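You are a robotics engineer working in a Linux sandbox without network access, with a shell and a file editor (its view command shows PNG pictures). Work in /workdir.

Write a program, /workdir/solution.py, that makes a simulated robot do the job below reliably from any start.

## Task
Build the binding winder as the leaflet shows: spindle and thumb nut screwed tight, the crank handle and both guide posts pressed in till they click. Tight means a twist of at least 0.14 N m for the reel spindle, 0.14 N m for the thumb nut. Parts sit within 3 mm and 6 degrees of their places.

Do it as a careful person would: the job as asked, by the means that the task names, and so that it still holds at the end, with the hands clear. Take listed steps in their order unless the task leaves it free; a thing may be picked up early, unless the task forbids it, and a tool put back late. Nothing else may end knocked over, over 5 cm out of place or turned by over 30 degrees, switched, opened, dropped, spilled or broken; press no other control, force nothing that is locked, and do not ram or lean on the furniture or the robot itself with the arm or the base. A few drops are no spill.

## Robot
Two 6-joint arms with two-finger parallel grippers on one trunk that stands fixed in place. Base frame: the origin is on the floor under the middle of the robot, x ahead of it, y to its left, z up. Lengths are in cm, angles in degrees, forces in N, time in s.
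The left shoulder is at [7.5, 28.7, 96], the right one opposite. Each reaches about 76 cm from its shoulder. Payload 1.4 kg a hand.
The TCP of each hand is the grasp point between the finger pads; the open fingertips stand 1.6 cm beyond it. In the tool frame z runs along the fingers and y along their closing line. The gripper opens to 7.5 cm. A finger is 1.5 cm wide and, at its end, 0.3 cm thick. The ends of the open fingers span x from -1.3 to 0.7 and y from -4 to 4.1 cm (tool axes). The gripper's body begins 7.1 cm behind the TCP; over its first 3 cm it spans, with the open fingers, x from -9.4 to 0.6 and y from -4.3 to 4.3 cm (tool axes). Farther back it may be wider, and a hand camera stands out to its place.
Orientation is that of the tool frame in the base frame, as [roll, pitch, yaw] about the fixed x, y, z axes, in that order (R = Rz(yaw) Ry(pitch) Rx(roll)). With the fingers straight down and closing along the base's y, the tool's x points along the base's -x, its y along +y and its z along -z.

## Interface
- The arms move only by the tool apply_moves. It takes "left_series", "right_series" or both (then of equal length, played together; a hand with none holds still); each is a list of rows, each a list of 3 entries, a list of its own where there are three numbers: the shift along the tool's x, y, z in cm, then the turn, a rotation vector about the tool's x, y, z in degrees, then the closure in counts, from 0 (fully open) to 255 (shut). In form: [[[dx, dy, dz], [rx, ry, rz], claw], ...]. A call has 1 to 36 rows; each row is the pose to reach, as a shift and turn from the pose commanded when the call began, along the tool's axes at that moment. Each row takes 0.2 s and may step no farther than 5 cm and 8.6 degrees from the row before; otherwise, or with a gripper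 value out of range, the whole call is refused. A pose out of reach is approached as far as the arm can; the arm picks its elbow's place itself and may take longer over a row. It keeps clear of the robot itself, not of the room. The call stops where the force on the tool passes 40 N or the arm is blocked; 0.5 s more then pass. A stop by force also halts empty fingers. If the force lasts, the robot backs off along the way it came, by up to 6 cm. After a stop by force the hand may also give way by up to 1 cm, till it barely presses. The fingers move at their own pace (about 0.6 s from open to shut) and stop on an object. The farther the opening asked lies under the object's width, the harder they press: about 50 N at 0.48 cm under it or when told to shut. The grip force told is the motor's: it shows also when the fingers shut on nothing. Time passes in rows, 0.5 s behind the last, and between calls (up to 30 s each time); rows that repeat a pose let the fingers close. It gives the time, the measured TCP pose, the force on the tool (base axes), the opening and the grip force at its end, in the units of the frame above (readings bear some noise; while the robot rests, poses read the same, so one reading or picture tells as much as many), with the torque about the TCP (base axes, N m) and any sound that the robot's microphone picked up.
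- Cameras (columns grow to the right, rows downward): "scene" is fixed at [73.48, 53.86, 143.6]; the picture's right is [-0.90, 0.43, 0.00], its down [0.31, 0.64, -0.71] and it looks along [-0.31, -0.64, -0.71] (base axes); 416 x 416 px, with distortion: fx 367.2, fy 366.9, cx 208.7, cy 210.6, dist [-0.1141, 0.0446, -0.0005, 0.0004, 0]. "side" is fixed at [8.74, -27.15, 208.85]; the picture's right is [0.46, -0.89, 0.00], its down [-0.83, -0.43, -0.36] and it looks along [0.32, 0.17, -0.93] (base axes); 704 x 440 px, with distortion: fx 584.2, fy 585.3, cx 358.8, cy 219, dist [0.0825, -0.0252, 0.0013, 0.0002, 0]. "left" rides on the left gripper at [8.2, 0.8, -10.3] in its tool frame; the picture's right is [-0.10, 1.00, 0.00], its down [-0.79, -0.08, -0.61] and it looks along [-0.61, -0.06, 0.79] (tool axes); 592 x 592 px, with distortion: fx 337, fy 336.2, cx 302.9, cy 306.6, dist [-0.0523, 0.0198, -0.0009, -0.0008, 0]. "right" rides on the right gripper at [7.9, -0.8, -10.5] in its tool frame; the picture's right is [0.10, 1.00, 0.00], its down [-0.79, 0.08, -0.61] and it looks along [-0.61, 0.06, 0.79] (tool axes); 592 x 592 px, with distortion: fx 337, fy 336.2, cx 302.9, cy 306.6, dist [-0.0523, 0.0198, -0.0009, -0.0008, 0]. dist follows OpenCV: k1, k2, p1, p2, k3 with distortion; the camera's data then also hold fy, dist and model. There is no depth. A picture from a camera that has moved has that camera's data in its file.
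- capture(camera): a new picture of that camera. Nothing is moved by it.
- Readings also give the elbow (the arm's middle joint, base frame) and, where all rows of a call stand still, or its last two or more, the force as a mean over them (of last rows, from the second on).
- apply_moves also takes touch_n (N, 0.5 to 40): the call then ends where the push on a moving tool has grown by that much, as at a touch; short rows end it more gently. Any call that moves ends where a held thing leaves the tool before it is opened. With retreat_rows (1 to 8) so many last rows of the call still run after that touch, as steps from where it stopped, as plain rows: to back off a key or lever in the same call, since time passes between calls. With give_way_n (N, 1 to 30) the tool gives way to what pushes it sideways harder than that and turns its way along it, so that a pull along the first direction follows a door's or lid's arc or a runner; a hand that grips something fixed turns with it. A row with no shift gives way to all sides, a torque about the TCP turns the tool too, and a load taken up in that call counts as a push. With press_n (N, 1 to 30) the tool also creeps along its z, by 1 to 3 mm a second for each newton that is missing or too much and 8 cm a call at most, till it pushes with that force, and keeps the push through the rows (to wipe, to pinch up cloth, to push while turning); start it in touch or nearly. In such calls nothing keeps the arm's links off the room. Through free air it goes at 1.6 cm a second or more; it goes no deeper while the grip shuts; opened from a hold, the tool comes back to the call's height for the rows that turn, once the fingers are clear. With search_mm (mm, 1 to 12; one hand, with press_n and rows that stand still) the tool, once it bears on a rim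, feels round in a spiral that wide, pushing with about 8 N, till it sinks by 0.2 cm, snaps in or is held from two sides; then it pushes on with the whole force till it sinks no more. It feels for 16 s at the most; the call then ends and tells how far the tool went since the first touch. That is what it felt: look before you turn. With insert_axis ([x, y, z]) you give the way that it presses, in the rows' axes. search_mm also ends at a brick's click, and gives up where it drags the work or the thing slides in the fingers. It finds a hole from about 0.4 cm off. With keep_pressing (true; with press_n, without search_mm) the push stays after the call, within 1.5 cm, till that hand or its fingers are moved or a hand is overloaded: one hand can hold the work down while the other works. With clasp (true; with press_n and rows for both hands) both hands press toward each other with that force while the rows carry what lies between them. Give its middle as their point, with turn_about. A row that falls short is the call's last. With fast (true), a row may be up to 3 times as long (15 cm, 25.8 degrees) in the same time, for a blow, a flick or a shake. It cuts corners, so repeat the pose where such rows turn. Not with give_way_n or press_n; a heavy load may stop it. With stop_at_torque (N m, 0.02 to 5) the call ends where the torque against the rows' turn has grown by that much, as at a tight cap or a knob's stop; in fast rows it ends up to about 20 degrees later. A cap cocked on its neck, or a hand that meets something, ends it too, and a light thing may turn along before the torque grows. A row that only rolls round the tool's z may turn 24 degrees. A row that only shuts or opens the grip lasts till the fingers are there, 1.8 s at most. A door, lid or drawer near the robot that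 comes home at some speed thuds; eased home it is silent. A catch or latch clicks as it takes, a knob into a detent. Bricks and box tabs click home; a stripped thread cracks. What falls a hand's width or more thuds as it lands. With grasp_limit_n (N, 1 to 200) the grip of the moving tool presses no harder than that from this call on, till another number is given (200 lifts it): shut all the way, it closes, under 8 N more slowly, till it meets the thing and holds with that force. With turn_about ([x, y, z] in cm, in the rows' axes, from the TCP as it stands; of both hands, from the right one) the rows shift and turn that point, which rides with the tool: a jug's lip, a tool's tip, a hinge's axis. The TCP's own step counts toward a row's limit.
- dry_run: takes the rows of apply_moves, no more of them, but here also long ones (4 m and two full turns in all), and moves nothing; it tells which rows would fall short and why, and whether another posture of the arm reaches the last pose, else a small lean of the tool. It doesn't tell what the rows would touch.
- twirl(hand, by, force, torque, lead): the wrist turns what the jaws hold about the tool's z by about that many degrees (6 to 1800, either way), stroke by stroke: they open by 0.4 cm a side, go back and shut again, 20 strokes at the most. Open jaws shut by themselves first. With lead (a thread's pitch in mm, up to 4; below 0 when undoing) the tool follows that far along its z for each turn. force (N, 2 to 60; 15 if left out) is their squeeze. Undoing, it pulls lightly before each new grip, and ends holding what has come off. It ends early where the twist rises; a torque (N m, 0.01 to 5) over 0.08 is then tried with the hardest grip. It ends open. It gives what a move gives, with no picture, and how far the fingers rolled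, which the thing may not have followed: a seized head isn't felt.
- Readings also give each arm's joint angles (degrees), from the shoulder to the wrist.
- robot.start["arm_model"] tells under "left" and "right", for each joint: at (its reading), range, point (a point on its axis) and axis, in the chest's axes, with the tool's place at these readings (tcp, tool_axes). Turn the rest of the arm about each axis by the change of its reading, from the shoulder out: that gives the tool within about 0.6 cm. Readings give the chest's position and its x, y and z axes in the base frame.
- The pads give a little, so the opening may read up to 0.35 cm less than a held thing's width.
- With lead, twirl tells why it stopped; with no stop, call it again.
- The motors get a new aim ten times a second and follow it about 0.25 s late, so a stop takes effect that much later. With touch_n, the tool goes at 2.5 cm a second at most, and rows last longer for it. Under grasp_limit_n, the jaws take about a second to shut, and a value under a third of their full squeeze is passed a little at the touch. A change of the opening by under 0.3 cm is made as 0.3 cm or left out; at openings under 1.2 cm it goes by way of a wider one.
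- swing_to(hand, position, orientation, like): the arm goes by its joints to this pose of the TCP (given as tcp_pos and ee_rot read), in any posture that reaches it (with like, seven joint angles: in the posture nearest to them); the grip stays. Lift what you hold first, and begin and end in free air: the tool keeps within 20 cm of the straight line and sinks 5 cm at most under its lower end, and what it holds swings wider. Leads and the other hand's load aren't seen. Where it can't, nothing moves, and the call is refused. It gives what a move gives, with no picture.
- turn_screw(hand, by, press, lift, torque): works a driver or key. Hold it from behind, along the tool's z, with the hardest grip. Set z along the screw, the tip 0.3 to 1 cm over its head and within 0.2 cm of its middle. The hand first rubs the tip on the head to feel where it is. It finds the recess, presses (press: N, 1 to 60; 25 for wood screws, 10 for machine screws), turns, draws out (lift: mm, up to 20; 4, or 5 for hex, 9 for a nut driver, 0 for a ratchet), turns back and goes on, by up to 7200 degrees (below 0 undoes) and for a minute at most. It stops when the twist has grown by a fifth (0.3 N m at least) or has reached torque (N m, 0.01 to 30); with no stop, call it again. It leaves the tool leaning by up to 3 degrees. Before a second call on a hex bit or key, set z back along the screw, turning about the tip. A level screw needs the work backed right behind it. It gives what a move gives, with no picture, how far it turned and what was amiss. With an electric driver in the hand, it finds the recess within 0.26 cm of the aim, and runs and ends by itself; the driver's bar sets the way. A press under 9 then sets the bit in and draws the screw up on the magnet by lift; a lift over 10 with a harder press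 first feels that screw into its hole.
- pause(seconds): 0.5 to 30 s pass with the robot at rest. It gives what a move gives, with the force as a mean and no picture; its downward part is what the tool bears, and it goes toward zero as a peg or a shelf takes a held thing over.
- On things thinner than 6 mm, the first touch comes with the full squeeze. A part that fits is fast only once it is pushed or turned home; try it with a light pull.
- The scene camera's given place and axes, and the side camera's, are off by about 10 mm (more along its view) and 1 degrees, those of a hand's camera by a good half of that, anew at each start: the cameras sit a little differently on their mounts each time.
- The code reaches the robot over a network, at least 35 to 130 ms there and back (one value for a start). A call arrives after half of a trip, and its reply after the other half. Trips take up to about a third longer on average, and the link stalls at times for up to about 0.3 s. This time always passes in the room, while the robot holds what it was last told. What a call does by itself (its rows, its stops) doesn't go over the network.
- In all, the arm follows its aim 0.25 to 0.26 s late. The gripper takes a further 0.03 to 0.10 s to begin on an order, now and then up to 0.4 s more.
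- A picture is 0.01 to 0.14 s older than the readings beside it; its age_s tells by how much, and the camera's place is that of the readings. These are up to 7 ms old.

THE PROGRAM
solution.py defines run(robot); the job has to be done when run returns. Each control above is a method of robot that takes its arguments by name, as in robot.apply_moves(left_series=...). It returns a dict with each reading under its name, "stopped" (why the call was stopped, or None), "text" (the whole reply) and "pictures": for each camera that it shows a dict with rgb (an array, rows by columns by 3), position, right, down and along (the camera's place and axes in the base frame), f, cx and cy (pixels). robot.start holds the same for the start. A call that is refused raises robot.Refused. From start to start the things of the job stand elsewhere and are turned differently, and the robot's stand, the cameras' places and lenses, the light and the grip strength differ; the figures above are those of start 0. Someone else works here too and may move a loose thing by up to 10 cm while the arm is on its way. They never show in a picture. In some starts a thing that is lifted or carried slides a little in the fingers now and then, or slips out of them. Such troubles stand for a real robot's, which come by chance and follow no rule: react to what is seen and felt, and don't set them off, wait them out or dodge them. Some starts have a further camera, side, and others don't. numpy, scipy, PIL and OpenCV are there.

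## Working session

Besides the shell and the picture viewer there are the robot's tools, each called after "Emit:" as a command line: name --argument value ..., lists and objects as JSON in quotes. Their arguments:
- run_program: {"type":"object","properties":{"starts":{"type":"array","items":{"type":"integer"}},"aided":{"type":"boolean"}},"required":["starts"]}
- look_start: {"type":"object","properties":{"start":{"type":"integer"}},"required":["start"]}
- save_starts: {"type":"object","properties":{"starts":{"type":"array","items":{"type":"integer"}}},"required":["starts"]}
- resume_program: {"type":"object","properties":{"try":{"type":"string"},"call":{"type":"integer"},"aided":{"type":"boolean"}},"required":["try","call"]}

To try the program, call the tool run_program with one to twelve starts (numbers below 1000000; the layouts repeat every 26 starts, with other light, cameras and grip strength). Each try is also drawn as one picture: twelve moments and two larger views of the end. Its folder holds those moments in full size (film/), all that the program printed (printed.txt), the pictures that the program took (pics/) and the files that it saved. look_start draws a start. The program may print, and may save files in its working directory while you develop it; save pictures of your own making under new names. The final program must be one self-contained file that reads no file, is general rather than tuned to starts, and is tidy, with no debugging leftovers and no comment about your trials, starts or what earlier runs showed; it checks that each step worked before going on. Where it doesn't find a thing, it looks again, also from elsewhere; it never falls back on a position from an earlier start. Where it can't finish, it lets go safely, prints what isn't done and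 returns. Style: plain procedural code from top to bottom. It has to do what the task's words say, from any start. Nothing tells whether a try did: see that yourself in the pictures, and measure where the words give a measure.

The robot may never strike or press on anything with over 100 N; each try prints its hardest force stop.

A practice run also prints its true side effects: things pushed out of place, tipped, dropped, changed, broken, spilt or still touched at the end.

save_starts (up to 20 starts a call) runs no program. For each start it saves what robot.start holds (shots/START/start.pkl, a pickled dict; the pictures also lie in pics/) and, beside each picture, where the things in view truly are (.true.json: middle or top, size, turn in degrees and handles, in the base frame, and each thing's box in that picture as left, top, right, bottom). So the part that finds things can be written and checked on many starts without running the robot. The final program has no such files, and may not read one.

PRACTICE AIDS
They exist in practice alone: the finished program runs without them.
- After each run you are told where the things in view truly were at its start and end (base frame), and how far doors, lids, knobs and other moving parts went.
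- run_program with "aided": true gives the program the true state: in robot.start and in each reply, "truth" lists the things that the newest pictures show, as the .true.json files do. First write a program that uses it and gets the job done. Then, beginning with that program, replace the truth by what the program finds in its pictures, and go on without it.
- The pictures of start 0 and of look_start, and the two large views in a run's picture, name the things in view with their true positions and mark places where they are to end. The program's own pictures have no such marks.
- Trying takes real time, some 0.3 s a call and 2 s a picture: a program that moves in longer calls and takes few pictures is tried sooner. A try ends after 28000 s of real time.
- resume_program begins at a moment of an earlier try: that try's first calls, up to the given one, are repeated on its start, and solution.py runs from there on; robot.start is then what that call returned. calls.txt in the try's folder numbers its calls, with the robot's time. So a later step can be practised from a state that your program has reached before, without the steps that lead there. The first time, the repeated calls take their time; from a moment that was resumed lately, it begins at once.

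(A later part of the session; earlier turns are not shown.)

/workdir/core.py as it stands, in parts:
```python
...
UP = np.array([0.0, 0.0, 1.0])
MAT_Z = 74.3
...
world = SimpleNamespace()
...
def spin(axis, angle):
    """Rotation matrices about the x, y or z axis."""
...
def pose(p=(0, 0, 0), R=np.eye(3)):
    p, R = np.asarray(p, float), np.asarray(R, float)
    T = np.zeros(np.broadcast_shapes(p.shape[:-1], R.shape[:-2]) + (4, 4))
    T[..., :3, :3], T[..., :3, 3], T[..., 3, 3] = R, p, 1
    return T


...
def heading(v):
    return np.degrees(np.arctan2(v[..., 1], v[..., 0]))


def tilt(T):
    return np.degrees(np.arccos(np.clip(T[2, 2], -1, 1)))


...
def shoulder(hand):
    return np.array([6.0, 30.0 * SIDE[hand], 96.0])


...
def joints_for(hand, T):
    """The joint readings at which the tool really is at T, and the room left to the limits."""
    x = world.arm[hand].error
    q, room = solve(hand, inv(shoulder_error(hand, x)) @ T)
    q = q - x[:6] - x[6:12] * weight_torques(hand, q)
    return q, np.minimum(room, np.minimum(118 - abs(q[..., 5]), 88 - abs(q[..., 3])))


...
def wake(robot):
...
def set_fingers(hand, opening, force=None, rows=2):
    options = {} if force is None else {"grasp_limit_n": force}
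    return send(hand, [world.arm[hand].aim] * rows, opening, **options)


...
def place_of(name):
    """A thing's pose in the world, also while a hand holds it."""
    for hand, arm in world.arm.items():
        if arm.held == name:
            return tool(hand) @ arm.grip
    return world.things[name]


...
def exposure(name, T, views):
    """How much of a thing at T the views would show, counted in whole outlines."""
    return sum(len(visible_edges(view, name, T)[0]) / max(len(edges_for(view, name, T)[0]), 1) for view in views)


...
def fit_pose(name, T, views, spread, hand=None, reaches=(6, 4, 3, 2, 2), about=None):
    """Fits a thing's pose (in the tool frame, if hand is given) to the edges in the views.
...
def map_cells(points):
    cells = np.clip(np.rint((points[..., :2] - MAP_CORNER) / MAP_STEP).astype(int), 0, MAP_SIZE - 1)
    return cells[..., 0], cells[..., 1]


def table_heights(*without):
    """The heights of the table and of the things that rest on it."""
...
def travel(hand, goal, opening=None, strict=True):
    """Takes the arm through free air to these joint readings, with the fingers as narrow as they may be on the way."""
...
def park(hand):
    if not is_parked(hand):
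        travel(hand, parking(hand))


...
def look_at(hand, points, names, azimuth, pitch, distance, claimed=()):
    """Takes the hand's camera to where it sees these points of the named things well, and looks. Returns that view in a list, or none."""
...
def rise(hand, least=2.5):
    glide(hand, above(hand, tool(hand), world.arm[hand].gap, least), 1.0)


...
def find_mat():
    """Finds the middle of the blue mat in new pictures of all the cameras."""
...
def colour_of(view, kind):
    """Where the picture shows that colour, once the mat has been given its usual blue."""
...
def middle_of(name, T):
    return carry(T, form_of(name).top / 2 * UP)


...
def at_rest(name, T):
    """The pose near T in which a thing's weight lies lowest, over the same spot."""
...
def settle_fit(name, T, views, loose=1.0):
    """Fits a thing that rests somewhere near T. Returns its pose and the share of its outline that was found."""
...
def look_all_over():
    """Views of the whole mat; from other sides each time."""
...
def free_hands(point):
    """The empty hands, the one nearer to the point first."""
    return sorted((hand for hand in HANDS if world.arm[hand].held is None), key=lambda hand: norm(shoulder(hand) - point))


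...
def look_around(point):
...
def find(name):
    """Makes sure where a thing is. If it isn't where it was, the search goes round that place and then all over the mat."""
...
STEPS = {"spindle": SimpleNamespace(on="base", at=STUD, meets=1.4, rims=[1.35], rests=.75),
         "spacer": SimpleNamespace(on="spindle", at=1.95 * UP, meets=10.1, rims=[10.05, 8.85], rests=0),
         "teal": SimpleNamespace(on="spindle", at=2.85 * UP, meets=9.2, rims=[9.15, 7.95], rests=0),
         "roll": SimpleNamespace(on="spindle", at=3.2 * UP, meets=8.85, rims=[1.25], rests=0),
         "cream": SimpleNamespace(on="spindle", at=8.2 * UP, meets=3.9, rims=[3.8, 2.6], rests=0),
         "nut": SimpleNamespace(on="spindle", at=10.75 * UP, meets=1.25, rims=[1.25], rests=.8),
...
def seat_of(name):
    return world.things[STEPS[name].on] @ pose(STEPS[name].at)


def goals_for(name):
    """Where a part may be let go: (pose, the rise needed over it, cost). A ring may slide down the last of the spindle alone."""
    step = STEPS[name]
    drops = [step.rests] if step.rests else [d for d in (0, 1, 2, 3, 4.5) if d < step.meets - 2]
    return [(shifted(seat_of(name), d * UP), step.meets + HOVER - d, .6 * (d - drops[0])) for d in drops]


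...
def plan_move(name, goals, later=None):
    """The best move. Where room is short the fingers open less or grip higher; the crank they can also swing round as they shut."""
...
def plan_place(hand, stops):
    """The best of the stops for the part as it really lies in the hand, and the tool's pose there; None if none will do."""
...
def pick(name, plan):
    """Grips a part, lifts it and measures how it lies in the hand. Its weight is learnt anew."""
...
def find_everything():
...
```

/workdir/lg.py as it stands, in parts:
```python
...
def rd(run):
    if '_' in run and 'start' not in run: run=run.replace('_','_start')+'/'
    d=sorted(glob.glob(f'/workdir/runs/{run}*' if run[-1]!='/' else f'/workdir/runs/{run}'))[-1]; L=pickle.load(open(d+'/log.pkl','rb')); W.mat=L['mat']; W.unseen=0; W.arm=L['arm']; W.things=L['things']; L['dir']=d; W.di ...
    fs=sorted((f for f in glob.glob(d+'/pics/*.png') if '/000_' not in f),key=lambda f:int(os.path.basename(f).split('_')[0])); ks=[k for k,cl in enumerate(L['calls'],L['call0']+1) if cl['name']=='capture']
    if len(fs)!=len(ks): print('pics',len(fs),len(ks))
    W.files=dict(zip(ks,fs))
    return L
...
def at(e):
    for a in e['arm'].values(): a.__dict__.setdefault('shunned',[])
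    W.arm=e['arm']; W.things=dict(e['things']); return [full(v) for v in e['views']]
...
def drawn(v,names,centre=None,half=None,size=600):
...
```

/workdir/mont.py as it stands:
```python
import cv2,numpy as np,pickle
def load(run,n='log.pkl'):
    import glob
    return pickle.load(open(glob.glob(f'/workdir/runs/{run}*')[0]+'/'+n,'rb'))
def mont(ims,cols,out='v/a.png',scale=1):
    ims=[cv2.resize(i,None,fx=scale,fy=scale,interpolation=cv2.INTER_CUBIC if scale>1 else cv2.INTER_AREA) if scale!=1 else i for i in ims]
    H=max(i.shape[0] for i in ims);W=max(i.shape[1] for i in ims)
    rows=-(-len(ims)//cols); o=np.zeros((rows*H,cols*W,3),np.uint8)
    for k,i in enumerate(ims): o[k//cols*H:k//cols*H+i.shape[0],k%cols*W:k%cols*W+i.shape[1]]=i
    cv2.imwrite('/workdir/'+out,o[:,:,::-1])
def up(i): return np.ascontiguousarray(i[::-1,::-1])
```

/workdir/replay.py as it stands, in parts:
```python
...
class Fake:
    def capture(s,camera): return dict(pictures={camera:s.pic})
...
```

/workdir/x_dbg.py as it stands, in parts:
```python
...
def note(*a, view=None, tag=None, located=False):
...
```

```bash
cd /workdir; cat > t77.py <<'E'
import lg,numpy as np,core as c,sys,time
from core import *
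from mont import mont
L=lg.rd('052_148')
ims=[]
for e in L['log']:
    if e['text'].startswith('find_in post1') and e['call']>570:
        views=lg.at(e)
        t=[x for x in e['truth'] if x['name']=='guide post'][0]
        if e['call']<590: print(t)
        best=None
        for yaw in range(0,360,6):
            T=pose(np.array(t['centre']),spin(2,yaw)@spin(1,t['tilt']))@pose(-5.46*UP)
            F,s=fit_pose('post1',T,views,[3,3,3,.3,.3,.3])
            if best is None or s>best[0]: best=(s,yaw,F)
        s,yaw,F=best
        print(e['call'],s,yaw,F[:3,3],F[:3,2],tilt(F),'settled',settle_fit('post1',F,views)[1],tilt(at_rest('post1',F)),'exposure',exposure('post1',F,views))
        world.things['post1']=F
        for v in views:
            ims.append(lg.drawn(v,['post1'],middle_of('post1',F),9,300))
            m=colour_of(v,'steel'); v2=c.SimpleNamespace(**vars(v)); v2.rgb=np.where(m[...,None],np.array([255,0,255],np.uint8),v.rgb)
            ims.append(lg.drawn(v2,[],middle_of('post1',F),9,300))
mont(ims,6)
E
python3 t77.py
```

```text
{'name': 'guide post', 'centre': [70.2, 13.0, 77.0], 'size': [1.4, 1.4, 10.9], 'yaw': -112.0, 'tilt': 114, 'foot_top_z': [73.9, 80.2]}
587 0.4453781512605043 348 [65.29 14.16 79.11] [ 0.89 -0.15 -0.43] 115.35466799355845 settled 0.33762711864406775 107.16390452563665 exposure 1.0
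591 0.5247699929228592 330 [65.83 15.71 78.95] [ 0.81 -0.43 -0.4 ] 113.76765127076258 settled 0.4388157894736842 107.10881787343882 exposure 2.0
595 0.3250188964474679 336 [65.76 15.03 79.5 ] [ 0.8  -0.4  -0.45] 116.58171326695707 settled 0.2153042151440015 107.21090407303743 exposure 2.0
599 0.4801324503311258 0 [65.24 12.71 78.94] [ 0.93  0.04 -0.36] 111.27078035412447 settled 0.3360810810810811 107.21206809475268 exposure 2.0
613 0.35502084122773775 348 [65.38 14.02 79.27] [ 0.91 -0.14 -0.4 ] 113.30556368511296 settled 0.22905844155844154 108.05148648835163 exposure 2.0
```

View /workdir/v/a.png

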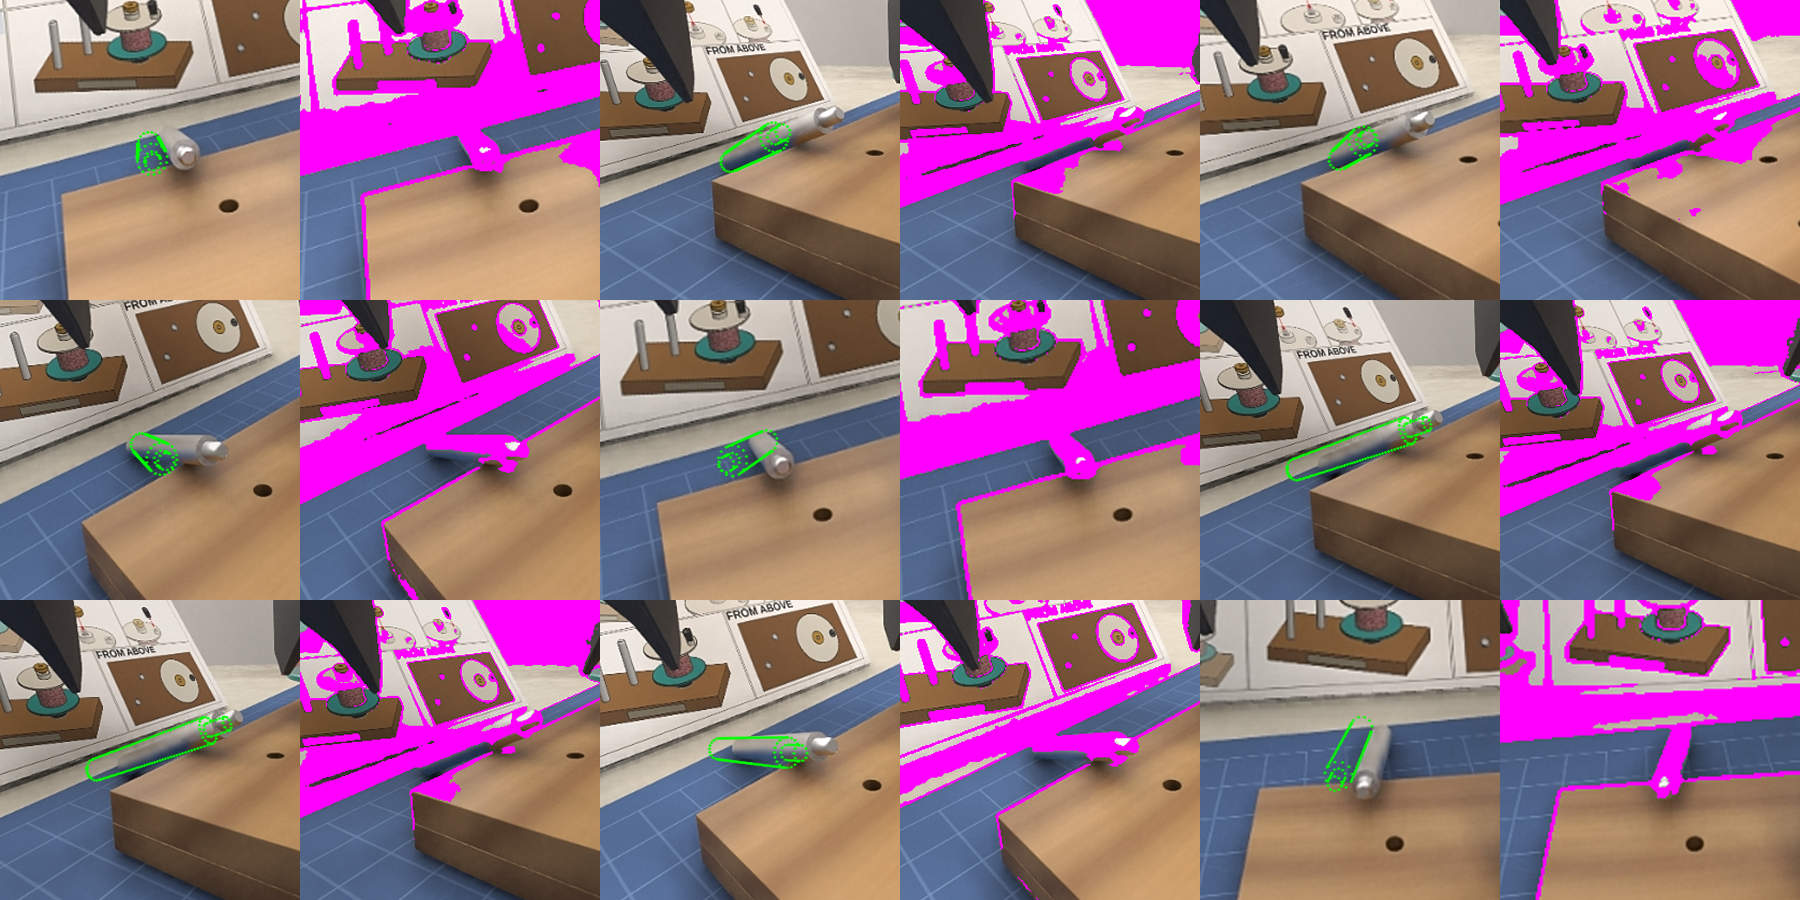

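```bash
cd /workdir; cat x_dbg.py; cat mk.sh; cat mkcp.py; cat src/j_fit_on.py
```

```text
import pickle, time, copy, traceback
np.set_printoptions(precision=2, suppress=True, linewidth=170)
LOG, CALLS = [], []
RESUME = None


def strip(v):
    v = copy.copy(v)
    v.smooth = v.rgb = None
    return v


def note(*a, view=None, tag=None, located=False):
    if tag is not None:
        tag.located = located
        tag.call = len(CALLS) + world.call0
        return
    text = ' '.join(('%.2f' % x if isinstance(x, float) else str(x)) for x in a)
    if a[0] in ('TROUBLE',):
        world.troubles = getattr(world, 'troubles', 0) + 1
        if world.troubles < 7:
            print(len(CALLS) + world.call0, text[8:70], 'EXCEPTION' * ('File' in text))
    views = [] if view is None else view if isinstance(view, list) else [view]
    LOG.append(dict(text=text, call=len(CALLS) + world.call0, clock=world.reply.get('clock'), views=[strip(v) for v in views], things={n: place_of(n) for n in world.things},
                    arm={h: lean_copy(a) for h, a in world.arm.items()}, truth=getattr(world, 'truth', None)))


def lean_copy(a):
    a = copy.copy(a)
    a.sights = []
    return a


class Logged:
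    def __init__(s, robot):
        s.robot, s.start, s.Refused = robot, robot.start, robot.Refused

    def __getattr__(s, name):
        def call(**kw):
            r = getattr(s.robot, name)(**kw)
            if 'truth' in r:
                world.truth = r['truth']
            CALLS.append(dict(name=name, kw={k: v for k, v in kw.items() if 'series' not in k}, hand=[h for h in HANDS if h + '_series' in kw],
                              reply={k: v for k, v in r.items() if k not in ('pictures', 'text')}, aim={h: a.aim for h, a in world.arm.items()},
                              held={h: a.held for h, a in world.arm.items()}))
            return r
        return call


def checkpoint(name):
    d = {k: v for k, v in vars(world).items() if k not in ('robot',)}
    d['call0'] = len(CALLS) + world.call0
    pickle.dump(d, open('cp_%s_%d.pkl' % (name, d['call0']), 'wb'))
    finish()


def finish():
    pickle.dump(dict(log=LOG, calls=CALLS, call0=world.call0, arm=world.arm, mat=world.mat, things=world.things), open('log.pkl', 'wb'))


real_run = run


def run(robot):
    world.call0 = 0
    try:
        if RESUME:
            vars(world).update(pickle.load(open('/workdir/runs/' + RESUME + '.pkl', 'rb')))
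            world.robot = Logged(robot)
            resumed()
        else:
            real_run(Logged(robot))
    except Exception:
        print(traceback.format_exc()[-600:])
    finally:
        finish()


def resumed():
    if holder(world.to_do[0]):
        works(check_grips)
        print(persist(7, do_step, world.to_do[0]), world.upset)
        return
    build()
    print(world.to_do, world.upset)
    persist(3, clear_hands)
#!/bin/bash
# usage: mk.sh [extra files]  -> solution.py ; core.py is the same without extras
cd /workdir; cat src/*.py > core.py; cat src/*.py "$@" > solution.py; python3 -c "import ast;ast.parse(open('solution.py').read())"
"""mkcp.py run cpname call  -> checkpoint at a logged call"""
from lg import *
L=rd(sys.argv[1]); d=pickle.load(open(L['dir']+'/'+sys.argv[2]+'.pkl','rb')); call=int(sys.argv[3])
e=[e for e in L['log'] if e['call']==call][-1]
for h,a in e['arm'].items():
    a.sights=d['arm'][h].sights; d['arm'][h]=a
d.setdefault('surveys',1); d['things']=e['things']; d['call0']=call
k=call-L['call0']-1
while 'left_tcp_pos' not in L['calls'][k]['reply']: k-=1
d['reply']=L['calls'][k]['reply']
pickle.dump(d,open(L['dir']+'/cp_x_%d.pkl'%call,'wb')); print(L['dir'],d['to_do'])


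# ---------------------------------------------------------------- fitting a part onto its place

def offset(name):
    """How far a part is from its seat: sideways, in height and in tilt."""
    T, seat = place_of(name), seat_of(name)
    return norm(T[:2, 3] - seat[:2, 3]), T[2, 3] - seat[2, 3], tilt(T)


def is_on(name, height, width=.3):
    aside, over, slant = offset(name)
    return aside < width and -.4 < over < height and slant < 6


def follow_socket(views):
    """Refines where the socket is by its own edges; the flange turns at a touch."""
    angles = np.arange(-30, 30.1, .75)
    turns = world.things["cream"] @ pose(R=spin(2, angles))
    views = [view for view in views if view.T[2, 3] > turns[0, 2, 3] + 5]
    scores = edge_scores("socket", world.things["cream"], turns, views, .06) * (1 - np.abs(angles) / 120)
    T, share = fit_pose("socket", turns[scores.argmax()], views, [.01, .01, .01, .2, .2, .05], reaches=(3, 2, 2))
    note("carrier socket", share, angles[scores.argmax()], gap_between(T, turns[scores.argmax()])[3:])
    if share > .35:
        world.things["cream"] = T


def follow_seat(name, views):
    """Refines where the base is, and on it the part that carries this one."""
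    T, share = fit_nearby("base", world.things["base"], views, [.01, .01, 1.5, .3, .3, .01], .8)
    note("base", share, gap_between(T, world.things["base"]), [v.located for v in views])
    if share > .45:
        moved_to("base", T)
    elif exposure("base", T, views) > .3:
        find_in("base", views)
    carrier = STEPS[name].on
    if carrier != "base":
        world.things[carrier] = fit_pose(carrier, world.things[carrier], views, [.01, .01, .01, .06, .06, .01], reaches=(4, 3, 2, 2))[0]
    if name == "crank":
        follow_socket(views)


def inspect(name):
    """Looks at a part's place from both sides and finds the part on it, at whatever height. Tells whether it is there."""
    seat, views = seat_of(name), []
    points = carry(seat, np.outer([0, .5, 1], form_of(name).top * UP))
    for hand in free_hands(seat[:3, 3]):
        views += look_at(hand, points, [name, "spindle"], heading(seat[:3, 3] - shoulder(hand)), 30, 21)
    world.things[name] = seat
    follow_seat(name, views)
    seat, best, most = seat_of(name), None, .4
    for height in np.arange(0, STEPS[name].meets + .3, .35):
        T, share = fit_pose(name, shifted(seat, height * UP), views, [1, 1, .01, .06, .06, .3])
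        if share > most:
            best, most = T, share + .03
        if most > .75 and height > 1:
            break
    world.things[name] = shifted(seat, (MAT_Z - seat[2, 3]) * UP) if best is None else best
    if name == "cream" and best is not None:
        world.things[name] = settle_fit(name, best, views, .2)[0]
    note("inspect", name, most - .03, np.array(offset(name)), view=views)
    return best is not None


def lower(hand, seat, height, near, speed):
    """Takes the held part along the seat's axis to a height over the seat."""
    start = tool_for(hand, shifted(seat, offset(world.arm[hand].held)[1] * UP), near)
    poses = line(start, tool_for(hand, shifted(seat, height * UP), near))
    return drive(hand, paced(hand, joint_path(hand, poses), speed))


def stir(hand, seat, height, near, radius):
    """Circles the held part about the seat's axis, turning it to and fro while it bears down lightly."""
    phase = np.linspace(0, 4 * np.pi, 31)
    reach = radius * np.minimum(1, np.minimum(phase, phase[::-1]) / np.pi)
    circling = pose(np.column_stack([reach * np.cos(phase), reach * np.sin(phase), 0 * phase]))
    for angle in (5, 2, 0):
        poses = circling @ around(tool_for(hand, shifted(seat, height * UP), near), seat[:3, 3], angle * np.sin(.5 * phase))
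        if joints_for(hand, poses)[1].min() > 0:
            break
    return drive(hand, joint_path(hand, poses), push=-1.8 * UP)


def watch(name, hand, near, end):
    """Brings the other hand's camera beside the held part, clear of the way that part will go."""
    seat, T = seat_of(name), tool(hand)
    heights = np.linspace(end, STEPS[name].meets + HOVER, 5)
    claimed = joints_for(hand, np.array([tool_for(hand, shifted(seat, h * UP), near) for h in heights]))[0]
    points = carry(place_of(name), np.outer([0, -1, world.arm[hand].hold.height], UP))
    azimuth = heading(np.cross(T[:3, 1], UP)) + np.array([85, -85])
    return look_at(OTHER[hand], points, [name, "spindle", "base"], azimuth, 35, 17, claimed)


def pass_rim(name, hand, near, rim, end, watched):
    """Lowers the held part past a rim, feeling round for the opening if it catches. Tells whether it got past."""
    seat, deep = seat_of(name), max(rim - .6, end - .05)
    lower(hand, seat, deep, near, .25)
    for radius in (.1, None) if name == "crank" else (.1, .2, .3, None):
        if watched and name in (*THREADED, "crank"):
            sight_held(hand, [glance(hand), look(OTHER[hand])], convincing=.45 if name == "crank" else .85)
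        note("rim", name, rim, radius, np.array(offset(name)), world.arm[hand].force)
        if offset(name)[1] < (rim + deep) / 2:
            return True
        if radius:
            stir(hand, seat, rim - .25, near, radius)
    return False


def slide_down(name, hand, near, end):
    """Lowers a ring along the shaft in stages and works it loose where it jams. If it keeps jamming, it is left to fall."""
    jams = 0
    for height in np.linspace(offset(name)[1], end + .05, int((offset(name)[1] - end + 1.35) / 1.5) + 1)[1:]:
        lower(hand, seat_of(name), height, near, .5)
        while offset(name)[1] > height + .55:
            jams += 1
            note("jam", name, height, np.array(offset(name)), world.arm[hand].force)
            stuck = offset(name)[1]
            lower(hand, seat_of(name), stuck + .3, near, .3)
            if jams == 3:
                return
            stir(hand, seat_of(name), stuck - .2, near, .15)
            lower(hand, seat_of(name), height, near, .3)


def slide_on(name, hand, goal, near):
    """Lines the held part up over its place by two cameras, and lowers it till it is where it may be let go."""
    step, end = STEPS[name], goal[2, 3] - seat_of(name)[2, 3]
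    world.trying = hand, near
    park(OTHER[hand])
    travel(hand, joints_for(hand, tool_for(hand, shifted(seat_of(name), (step.meets + HOVER) * UP), near))[0])
    sight_held(hand, [look(hand)])
    glide(hand, tool_for(hand, shifted(seat_of(name), (step.meets + .9) * UP), near), .4)
    for attempt in range(5):
        views = [look(hand)]
        views += watch(name, hand, near, end)
        sight_held(hand, views, wary=attempt > 0)
        follow_seat(name, views)
        mouth = shifted(seat_of(name), step.meets * UP + (attempt > 1) * circle(.12, 0, count=3)[attempt % 3])
        home_in(hand, tool_for(hand, mouth, near), mouth[:3, 3], .05, .35)
        note("home", name, np.array(offset(name)))
        if all(pass_rim(name, hand, near, rim, end, len(views) > 1) for rim in step.rims if rim > end):
            return slide_down(name, hand, near, end)
        lower(hand, seat_of(name), step.meets + .9, near, .4)
    put_down(hand, [])
    raise Trouble("the " + name + " does not go on")


def press_home(name, hand):
    """Pushes the held part straight down in ever firmer pulses till it clicks."""
    arm, pulse = world.arm[hand], np.r_[np.linspace(.15, 1, 7), 1, 1, 1, np.linspace(.8, 0, 5)]
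    for force in (17, 23, 30):
        q, arm.lead = arm.q, np.zeros(6)
        pushing = np.outer(force * pulse, push_terms(hand, q, seat_of(name)[:3, 3])[:, 2])
        send(hand, q + lag_terms(hand, q, arm.lead) @ arm.lag - pushing, arm.opening)
        note("press", name, force, world.clicked, np.array(offset(name)))
        if name in world.clicked or world.halted or offset(name)[0] > .6:
            break
    if name == "crank":
        axis = world.things["spindle"][:3, 3]
        world.things["cream"] = around(world.things["cream"], axis, heading(place_of(name)[:3, 3] - axis) - heading(seat_of(name)[:3, 3] - axis))
```

```bash
cd /workdir; cat src/f_space.py
```

```text
# ---------------------------------------------------------------- free space and ways through it

MAP_STEP, MAP_CORNER, MAP_SIZE = .25, np.array([-10.0, -90.0]), np.array([480, 720])
MAP = MAP_CORNER + MAP_STEP * np.moveaxis(np.indices(MAP_SIZE), 0, -1)
MARGINS = np.array([0, .25, .5, 1, 1.5, 2.25], np.float32)
AZIMUTHS = np.arange(-180, 180, 10.0)
PARKED = np.array([42, -8, 100, 72, 0, 0.0])
JOINT_RANGE = np.array([[-95, -40, 28, -85, -70, -112], [95, 100, 160, 85, 70, 112]])


def map_cells(points):
    cells = np.clip(np.rint((points[..., :2] - MAP_CORNER) / MAP_STEP).astype(int), 0, MAP_SIZE - 1)
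    return cells[..., 0], cells[..., 1]


def table_heights(*without):
    """The heights of the table and of the things that rest on it."""
    heights = (MAT_Z - .3 * (np.abs(MAP - world.mat) > MAT_HALF).any(-1) - 3 * (MAP[..., 0] < world.mat[0] - 20.2)).astype(np.float32)
    for T, body in bodies_except(*without, *(arm.held for arm in world.arm.values())):
        points = carry(T, body.points)
        cells = cv2.convexHull(np.rint((points[:, :2] - MAP_CORNER) / MAP_STEP * 16).astype(np.int32)[:, ::-1].copy())
        heights = np.maximum(heights, cv2.fillConvexPoly(np.zeros_like(heights), cells, float(points[:, 2].max()), shift=4))
    return heights


def relief(*without):
    """The heights that the arms keep above, grown sideways by each of the margins."""
    x, ahead, aside = MAP[..., 0], MAP[..., 0] - world.mat[0], np.abs(MAP[..., 1] - world.mat[1])
    leaflet = (aside < 27) * np.clip((ahead - MAT_HALF[0] - 1.9) * 1.75, 0, 28)
    beside_mat = 35 * ((aside > MAT_HALF[1] + 6) & (ahead > 8))
    own_shelf = (x < 18) * 12 + (x < 11) * 20
    in_room = np.max([leaflet, beside_mat, own_shelf, 0 * x + world.unseen], axis=0)
    heights = np.maximum(table_heights(*without), MAT_Z + in_room - 3 * ((in_room == 0) & (ahead < -21)))
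    discs = [cv2.getStructuringElement(cv2.MORPH_ELLIPSE, (2 * int(m / MAP_STEP) + 1,) * 2) for m in MARGINS]
    return np.stack([cv2.dilate(heights.astype(np.float32), disc) for disc in discs], -1)


def clearance(ground, points):
    return np.minimum(MARGINS, points[..., 2:].astype(np.float32) - ground[map_cells(points)]).max(-1)


def link_skin(hand, q):
    """Points round the forearm and the wrist."""
    elbow, wrist, neck = np.moveaxis(chain(hand, q)[1][..., 2:5, None, :], -3, 0)
    middles = np.concatenate([elbow + (wrist - elbow) * np.array([[0, .25, .5, .7, .85]]).T, wrist + (neck - wrist) * np.array([[0, .33, .67, 1]]).T], -2)
    ball = 4.5 * unit(np.vstack([np.eye(3), -np.eye(3), circle(1, -1, count=6)]))
    return (middles[..., None, :] + ball).reshape(middles.shape[:-2] + (-1, 3))


def arm_skin(hand, q, gap=None):
    """Points on the arm, the hand and what it holds."""
    arm = world.arm[hand]
    points = hand_skin(arm.gap if gap is None else gap)
    if arm.held:
        points = np.vstack([points, carry(arm.grip, form_of(arm.held).skin)])
    return np.concatenate([carry(true_tool(hand, q, 0, arm.error), points), link_skin(hand, q)], -2)


def apart(hand, points, claimed=()):
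    """How near these points of an arm come to the other arm, as it stands and in the postures claimed for it."""
    other = arm_skin(OTHER[hand], np.array([world.arm[OTHER[hand]].q, *claimed]))
    return np.minimum(cKDTree(other.reshape(-1, 3)).query(points, distance_upper_bound=8)[0].min(-1), 8)


def joint_line(*postures):
    return np.vstack([np.linspace(a, b, int(np.abs(b - a).max() / 2) + 2)[k > 0:] for k, (a, b) in enumerate(zip(postures, postures[1:]))])


def route(hand, goal, gap, detours=150):
    """A joint path to goal that keeps clear of everything, over it where needed; None if there is none."""
    start, ground = world.arm[hand].q, relief()
    ends = arm_skin(hand, np.array([start, goal]), gap)
    if apart(hand, ends[1]) < 4:
        return None
    at_ends, least_apart = clearance(ground, ends).min(1, keepdims=True), min(6, apart(hand, ends).min() - .3)

    def is_free(*postures):
        points = arm_skin(hand, joint_line(*postures), gap)
        wanted = np.minimum(1.4, (at_ends - .55 + .3 * norm(points[:, None] - ends)).min(1))
        return (clearance(ground, points) >= wanted).all() and apart(hand, points).min() > least_apart

    tucked = [np.r_[q[0], PARKED[1:4], q[4:]] for q in (start, goal)]
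    ways = [(start, goal)]
    for lift in (5, 10, 16, 24, 34):
        a, b = (np.array([q[0], max(q[1] - lift, min(q[1], -25)), *q[2:]]) for q in (start, goal))
        ways += [(start, a, b, goal)] + [(start, a, *tucked, b, goal)] * (lift > 12)
    for way in ways:
        if is_free(*way):
            return joint_line(*way)
    swerves = np.random.default_rng(0).normal([0, -10, 0, 0, 0, 0], [7, 10, 16, 16, 12, 14], (detours, 6))
    vias = [next((via for via in np.clip(end + swerves, *JOINT_RANGE) if is_free(end, via) and is_free(via, tuck)), None)
            for end, tuck in zip((start, goal), tucked)]
    if vias[0] is None or vias[1] is None or not is_free(*tucked):
        return None
    return joint_line(start, vias[0], *([] if is_free(*vias) else tucked), vias[1], goal)


def travel(hand, goal, opening=None, strict=True):
    """Takes the arm through free air to these joint readings, with the fingers as narrow as they may be on the way."""
    arm = world.arm[hand]
    gap = arm.gap if opening is None else min(arm.gap, opening)
    path = route(hand, goal, gap)
    if path is None and not is_parked(OTHER[hand]) and world.arm[OTHER[hand]].held is None:
        park(OTHER[hand])
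        path = route(hand, goal, gap)
    if path is None:
        raise Trouble("no free way for the " + hand + " arm")
    rows = paced(hand, path, 2.6 if arm.held else 3.8)
    if opening is not None:
        opening = np.where(np.arange(len(rows)) < len(rows) - 4, min(arm.opening, opening), opening)
    if not drive(hand, rows, opening) and (strict or world.halted):
        raise Trouble("the " + hand + " arm was stopped on its way")


def parking(hand):
    return PARKED * [SIDE[hand], 1, 1, 1, 1, 1]


def is_parked(hand):
    return np.abs(world.arm[hand].q - parking(hand)).max() < 4


def park(hand):
    if not is_parked(hand):
        travel(hand, parking(hand))


def strain(q, room):
    """How awkward a posture is."""
    return np.where(room > .3, 3 * np.exp(-room / 5) + (q[..., 4] / 60) ** 2 + (q[..., 5] / 110) ** 2, np.inf)


def viewpoints(hand, point, distance, azimuth, pitch, claimed=()):
    """Joint readings from which the hand's camera sees a point, the best first, with their costs."""
    D, A, P = (a.ravel() for a in np.meshgrid(distance * np.array([1, 1.2, 1.5, 1.9]), AZIMUTHS, np.arange(-30, 61, 10.0)))
    R = tool_axes(A, P)
    sight = R @ spin(1, -18)[:, 2]
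    T = pose(point - D[:, None] * sight - R @ world.arm[hand].mount[:3, 3], R)
    q, room = joints_for(hand, T)
    aside = np.abs(wrap(A[:, None] - np.atleast_1d(azimuth))).min(1)
    cost = strain(q, room - 2) + (aside / 30) ** 2 + ((P - pitch) / 20) ** 2 + 4 * (D / distance - 1)
    order, ground, found = np.argsort(cost)[:np.isfinite(cost).sum()], relief(), []
    for k in (order[first:first + 100] for first in range(0, len(order), 100)):
        points = arm_skin(hand, q[k], 7.5)
        distances = apart(hand, points, claimed)
        free = (clearance(ground, points).min(-1) > 1.6) & (distances > world.arms_apart)
        found += [(cost[i] + (8 - d) / 2, q[i], point - D[i] * sight[i]) for i, d in zip(k[free], distances[free])]
        if len(found) > 40:
            break
    return sorted(found, key=lambda f: f[0])


def look_at(hand, points, names, azimuth, pitch, distance, claimed=()):
    """Takes the hand's camera to where it sees these points of the named things well, and looks. Returns that view in a list, or none."""
    points, other = np.reshape(points, (-1, 3)), OTHER[hand]
    in_front = hand_bodies(tool(other), world.arm[other].gap) + bodies_except(*names)
    found = viewpoints(hand, points.mean(0), distance, azimuth, pitch, claimed)
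    for _, q, _ in sorted(found, key=lambda f: f[0] + 25 * blocked(points, f[2], in_front, .1).mean())[:6]:
        if route(hand, q, world.arm[hand].gap, 40) is not None:
            travel(hand, q, 7.5, strict=False)
            view = look(hand)
            return [view] if in_picture(view, project(view, points.mean(0)), 60) else []
    return []


def way_off(T):
    """The direction nearest to straight up in which open fingers leave what is between them."""
    return unit(UP - T[..., :3, 1] * T[..., 2:3, 1])


def above(hand, T, gap, least=2.5):
    """The nearest pose from which the hand can travel: straight over T or, for an empty hand, also back from it."""
    ground, steps = relief(), np.arange(0, 16, .5)
    up, back = way_off(T), -T[:3, 2]
    ways = np.array([up] if world.arm[hand].held else [up, unit(up + back), back, unit(back - up * (back @ up - .3))])
    poses = pose(steps[:, None] * ways[:, None]) @ T
    q, room = joints_for(hand, poses)
    ease = np.minimum(clearance(ground, arm_skin(hand, q, gap)).min(-1), 1.5)
    usable = np.logical_and.accumulate((room >= np.minimum(.2, room[:, :1])) & (ease >= np.minimum(ease[:, :1], .25) - .01), 1)
    worth = 10 * ease + 3 * np.minimum(steps, least) - .3 * steps - .5 * np.arange(len(ways))[:, None]
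    return poses[np.unravel_index(np.where(usable, worth, -np.inf).argmax(), worth.shape)]


def rise(hand, least=2.5):
    glide(hand, above(hand, tool(hand), world.arm[hand].gap, least), 1.0)
```

```bash
cd /workdir; cat > x_drop.py <<'E'

def fall(name, rnd):
    find(name)
    plan = plan_move(name, goals_for(name))
    pick(name, plan)
    hand = plan.hand
    for _ in range(40):
        seat = seat_of(name)[:3, 3]
        if name == 'post1':
            p = seat + [*rnd.normal(0, 1.5, 2), rnd.uniform(3, 6)]
        else:
            a = rnd.uniform(.1, .8)
            p = (1 - a) * world.things['block'][:3, 3] + a * seat + [*rnd.normal(0, 2, 2), 0]
            p[2] = table_heights()[map_cells(p)] + rnd.uniform(3, 7)
            if p[2] > MAT_Z + 10: continue
        choice = plan_place(hand, [(pose(p, spin(2, rnd.uniform(0, 360)) @ spin(1, rnd.uniform(0, 10))), 1, 0)])
        if choice: break
    travel(hand, joints_for(hand, choice[1])[0])
    world.things[name] = place_of(name); world.arm[hand].held = None
    set_fingers(hand, 7.5, 200)
    at = world.things.pop(name)
    rise(hand); park(hand)
    return at


def real_run(robot):
    wake(robot)
    world.things, world.clicked, world.off_thread, world.to_do = {}, set(), set(), list(STEPS)
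    world.upset = world.trying = world.doubted = None
    world.surveys = 0
    find_mat()
    find_everything()
    rnd = np.random.default_rng(int(world.things['base'][0, 3] * 1000))
    at = {}
    for name in ('post1', 'post2'):
        world.unseen = 0 if name == 'post1' else 4
        at[name] = fall(name, rnd)
    world.unseen = 6
    for name in at:
        note('around', name, at[name][:3, 3], view=look_around(at[name][:3, 3]))
    note('allover', view=look_all_over())
    world.robot.capture(camera='scene')
    truth = [x for x in world.truth if x['name'] == 'guide post']
    note('scene')
    for x in truth:
        p, views = np.array(x['centre']), []
        hand = free_hands(p)[0]
        for turn in (-35, 35):
            views += look_at(hand, p, [], heading(p - shoulder(hand)) + turn, 15, 19)
        note('close', p, view=views)
        park(hand)
E
./mk.sh x_dbg.py x_drop.py
```

```text
(no output)
```

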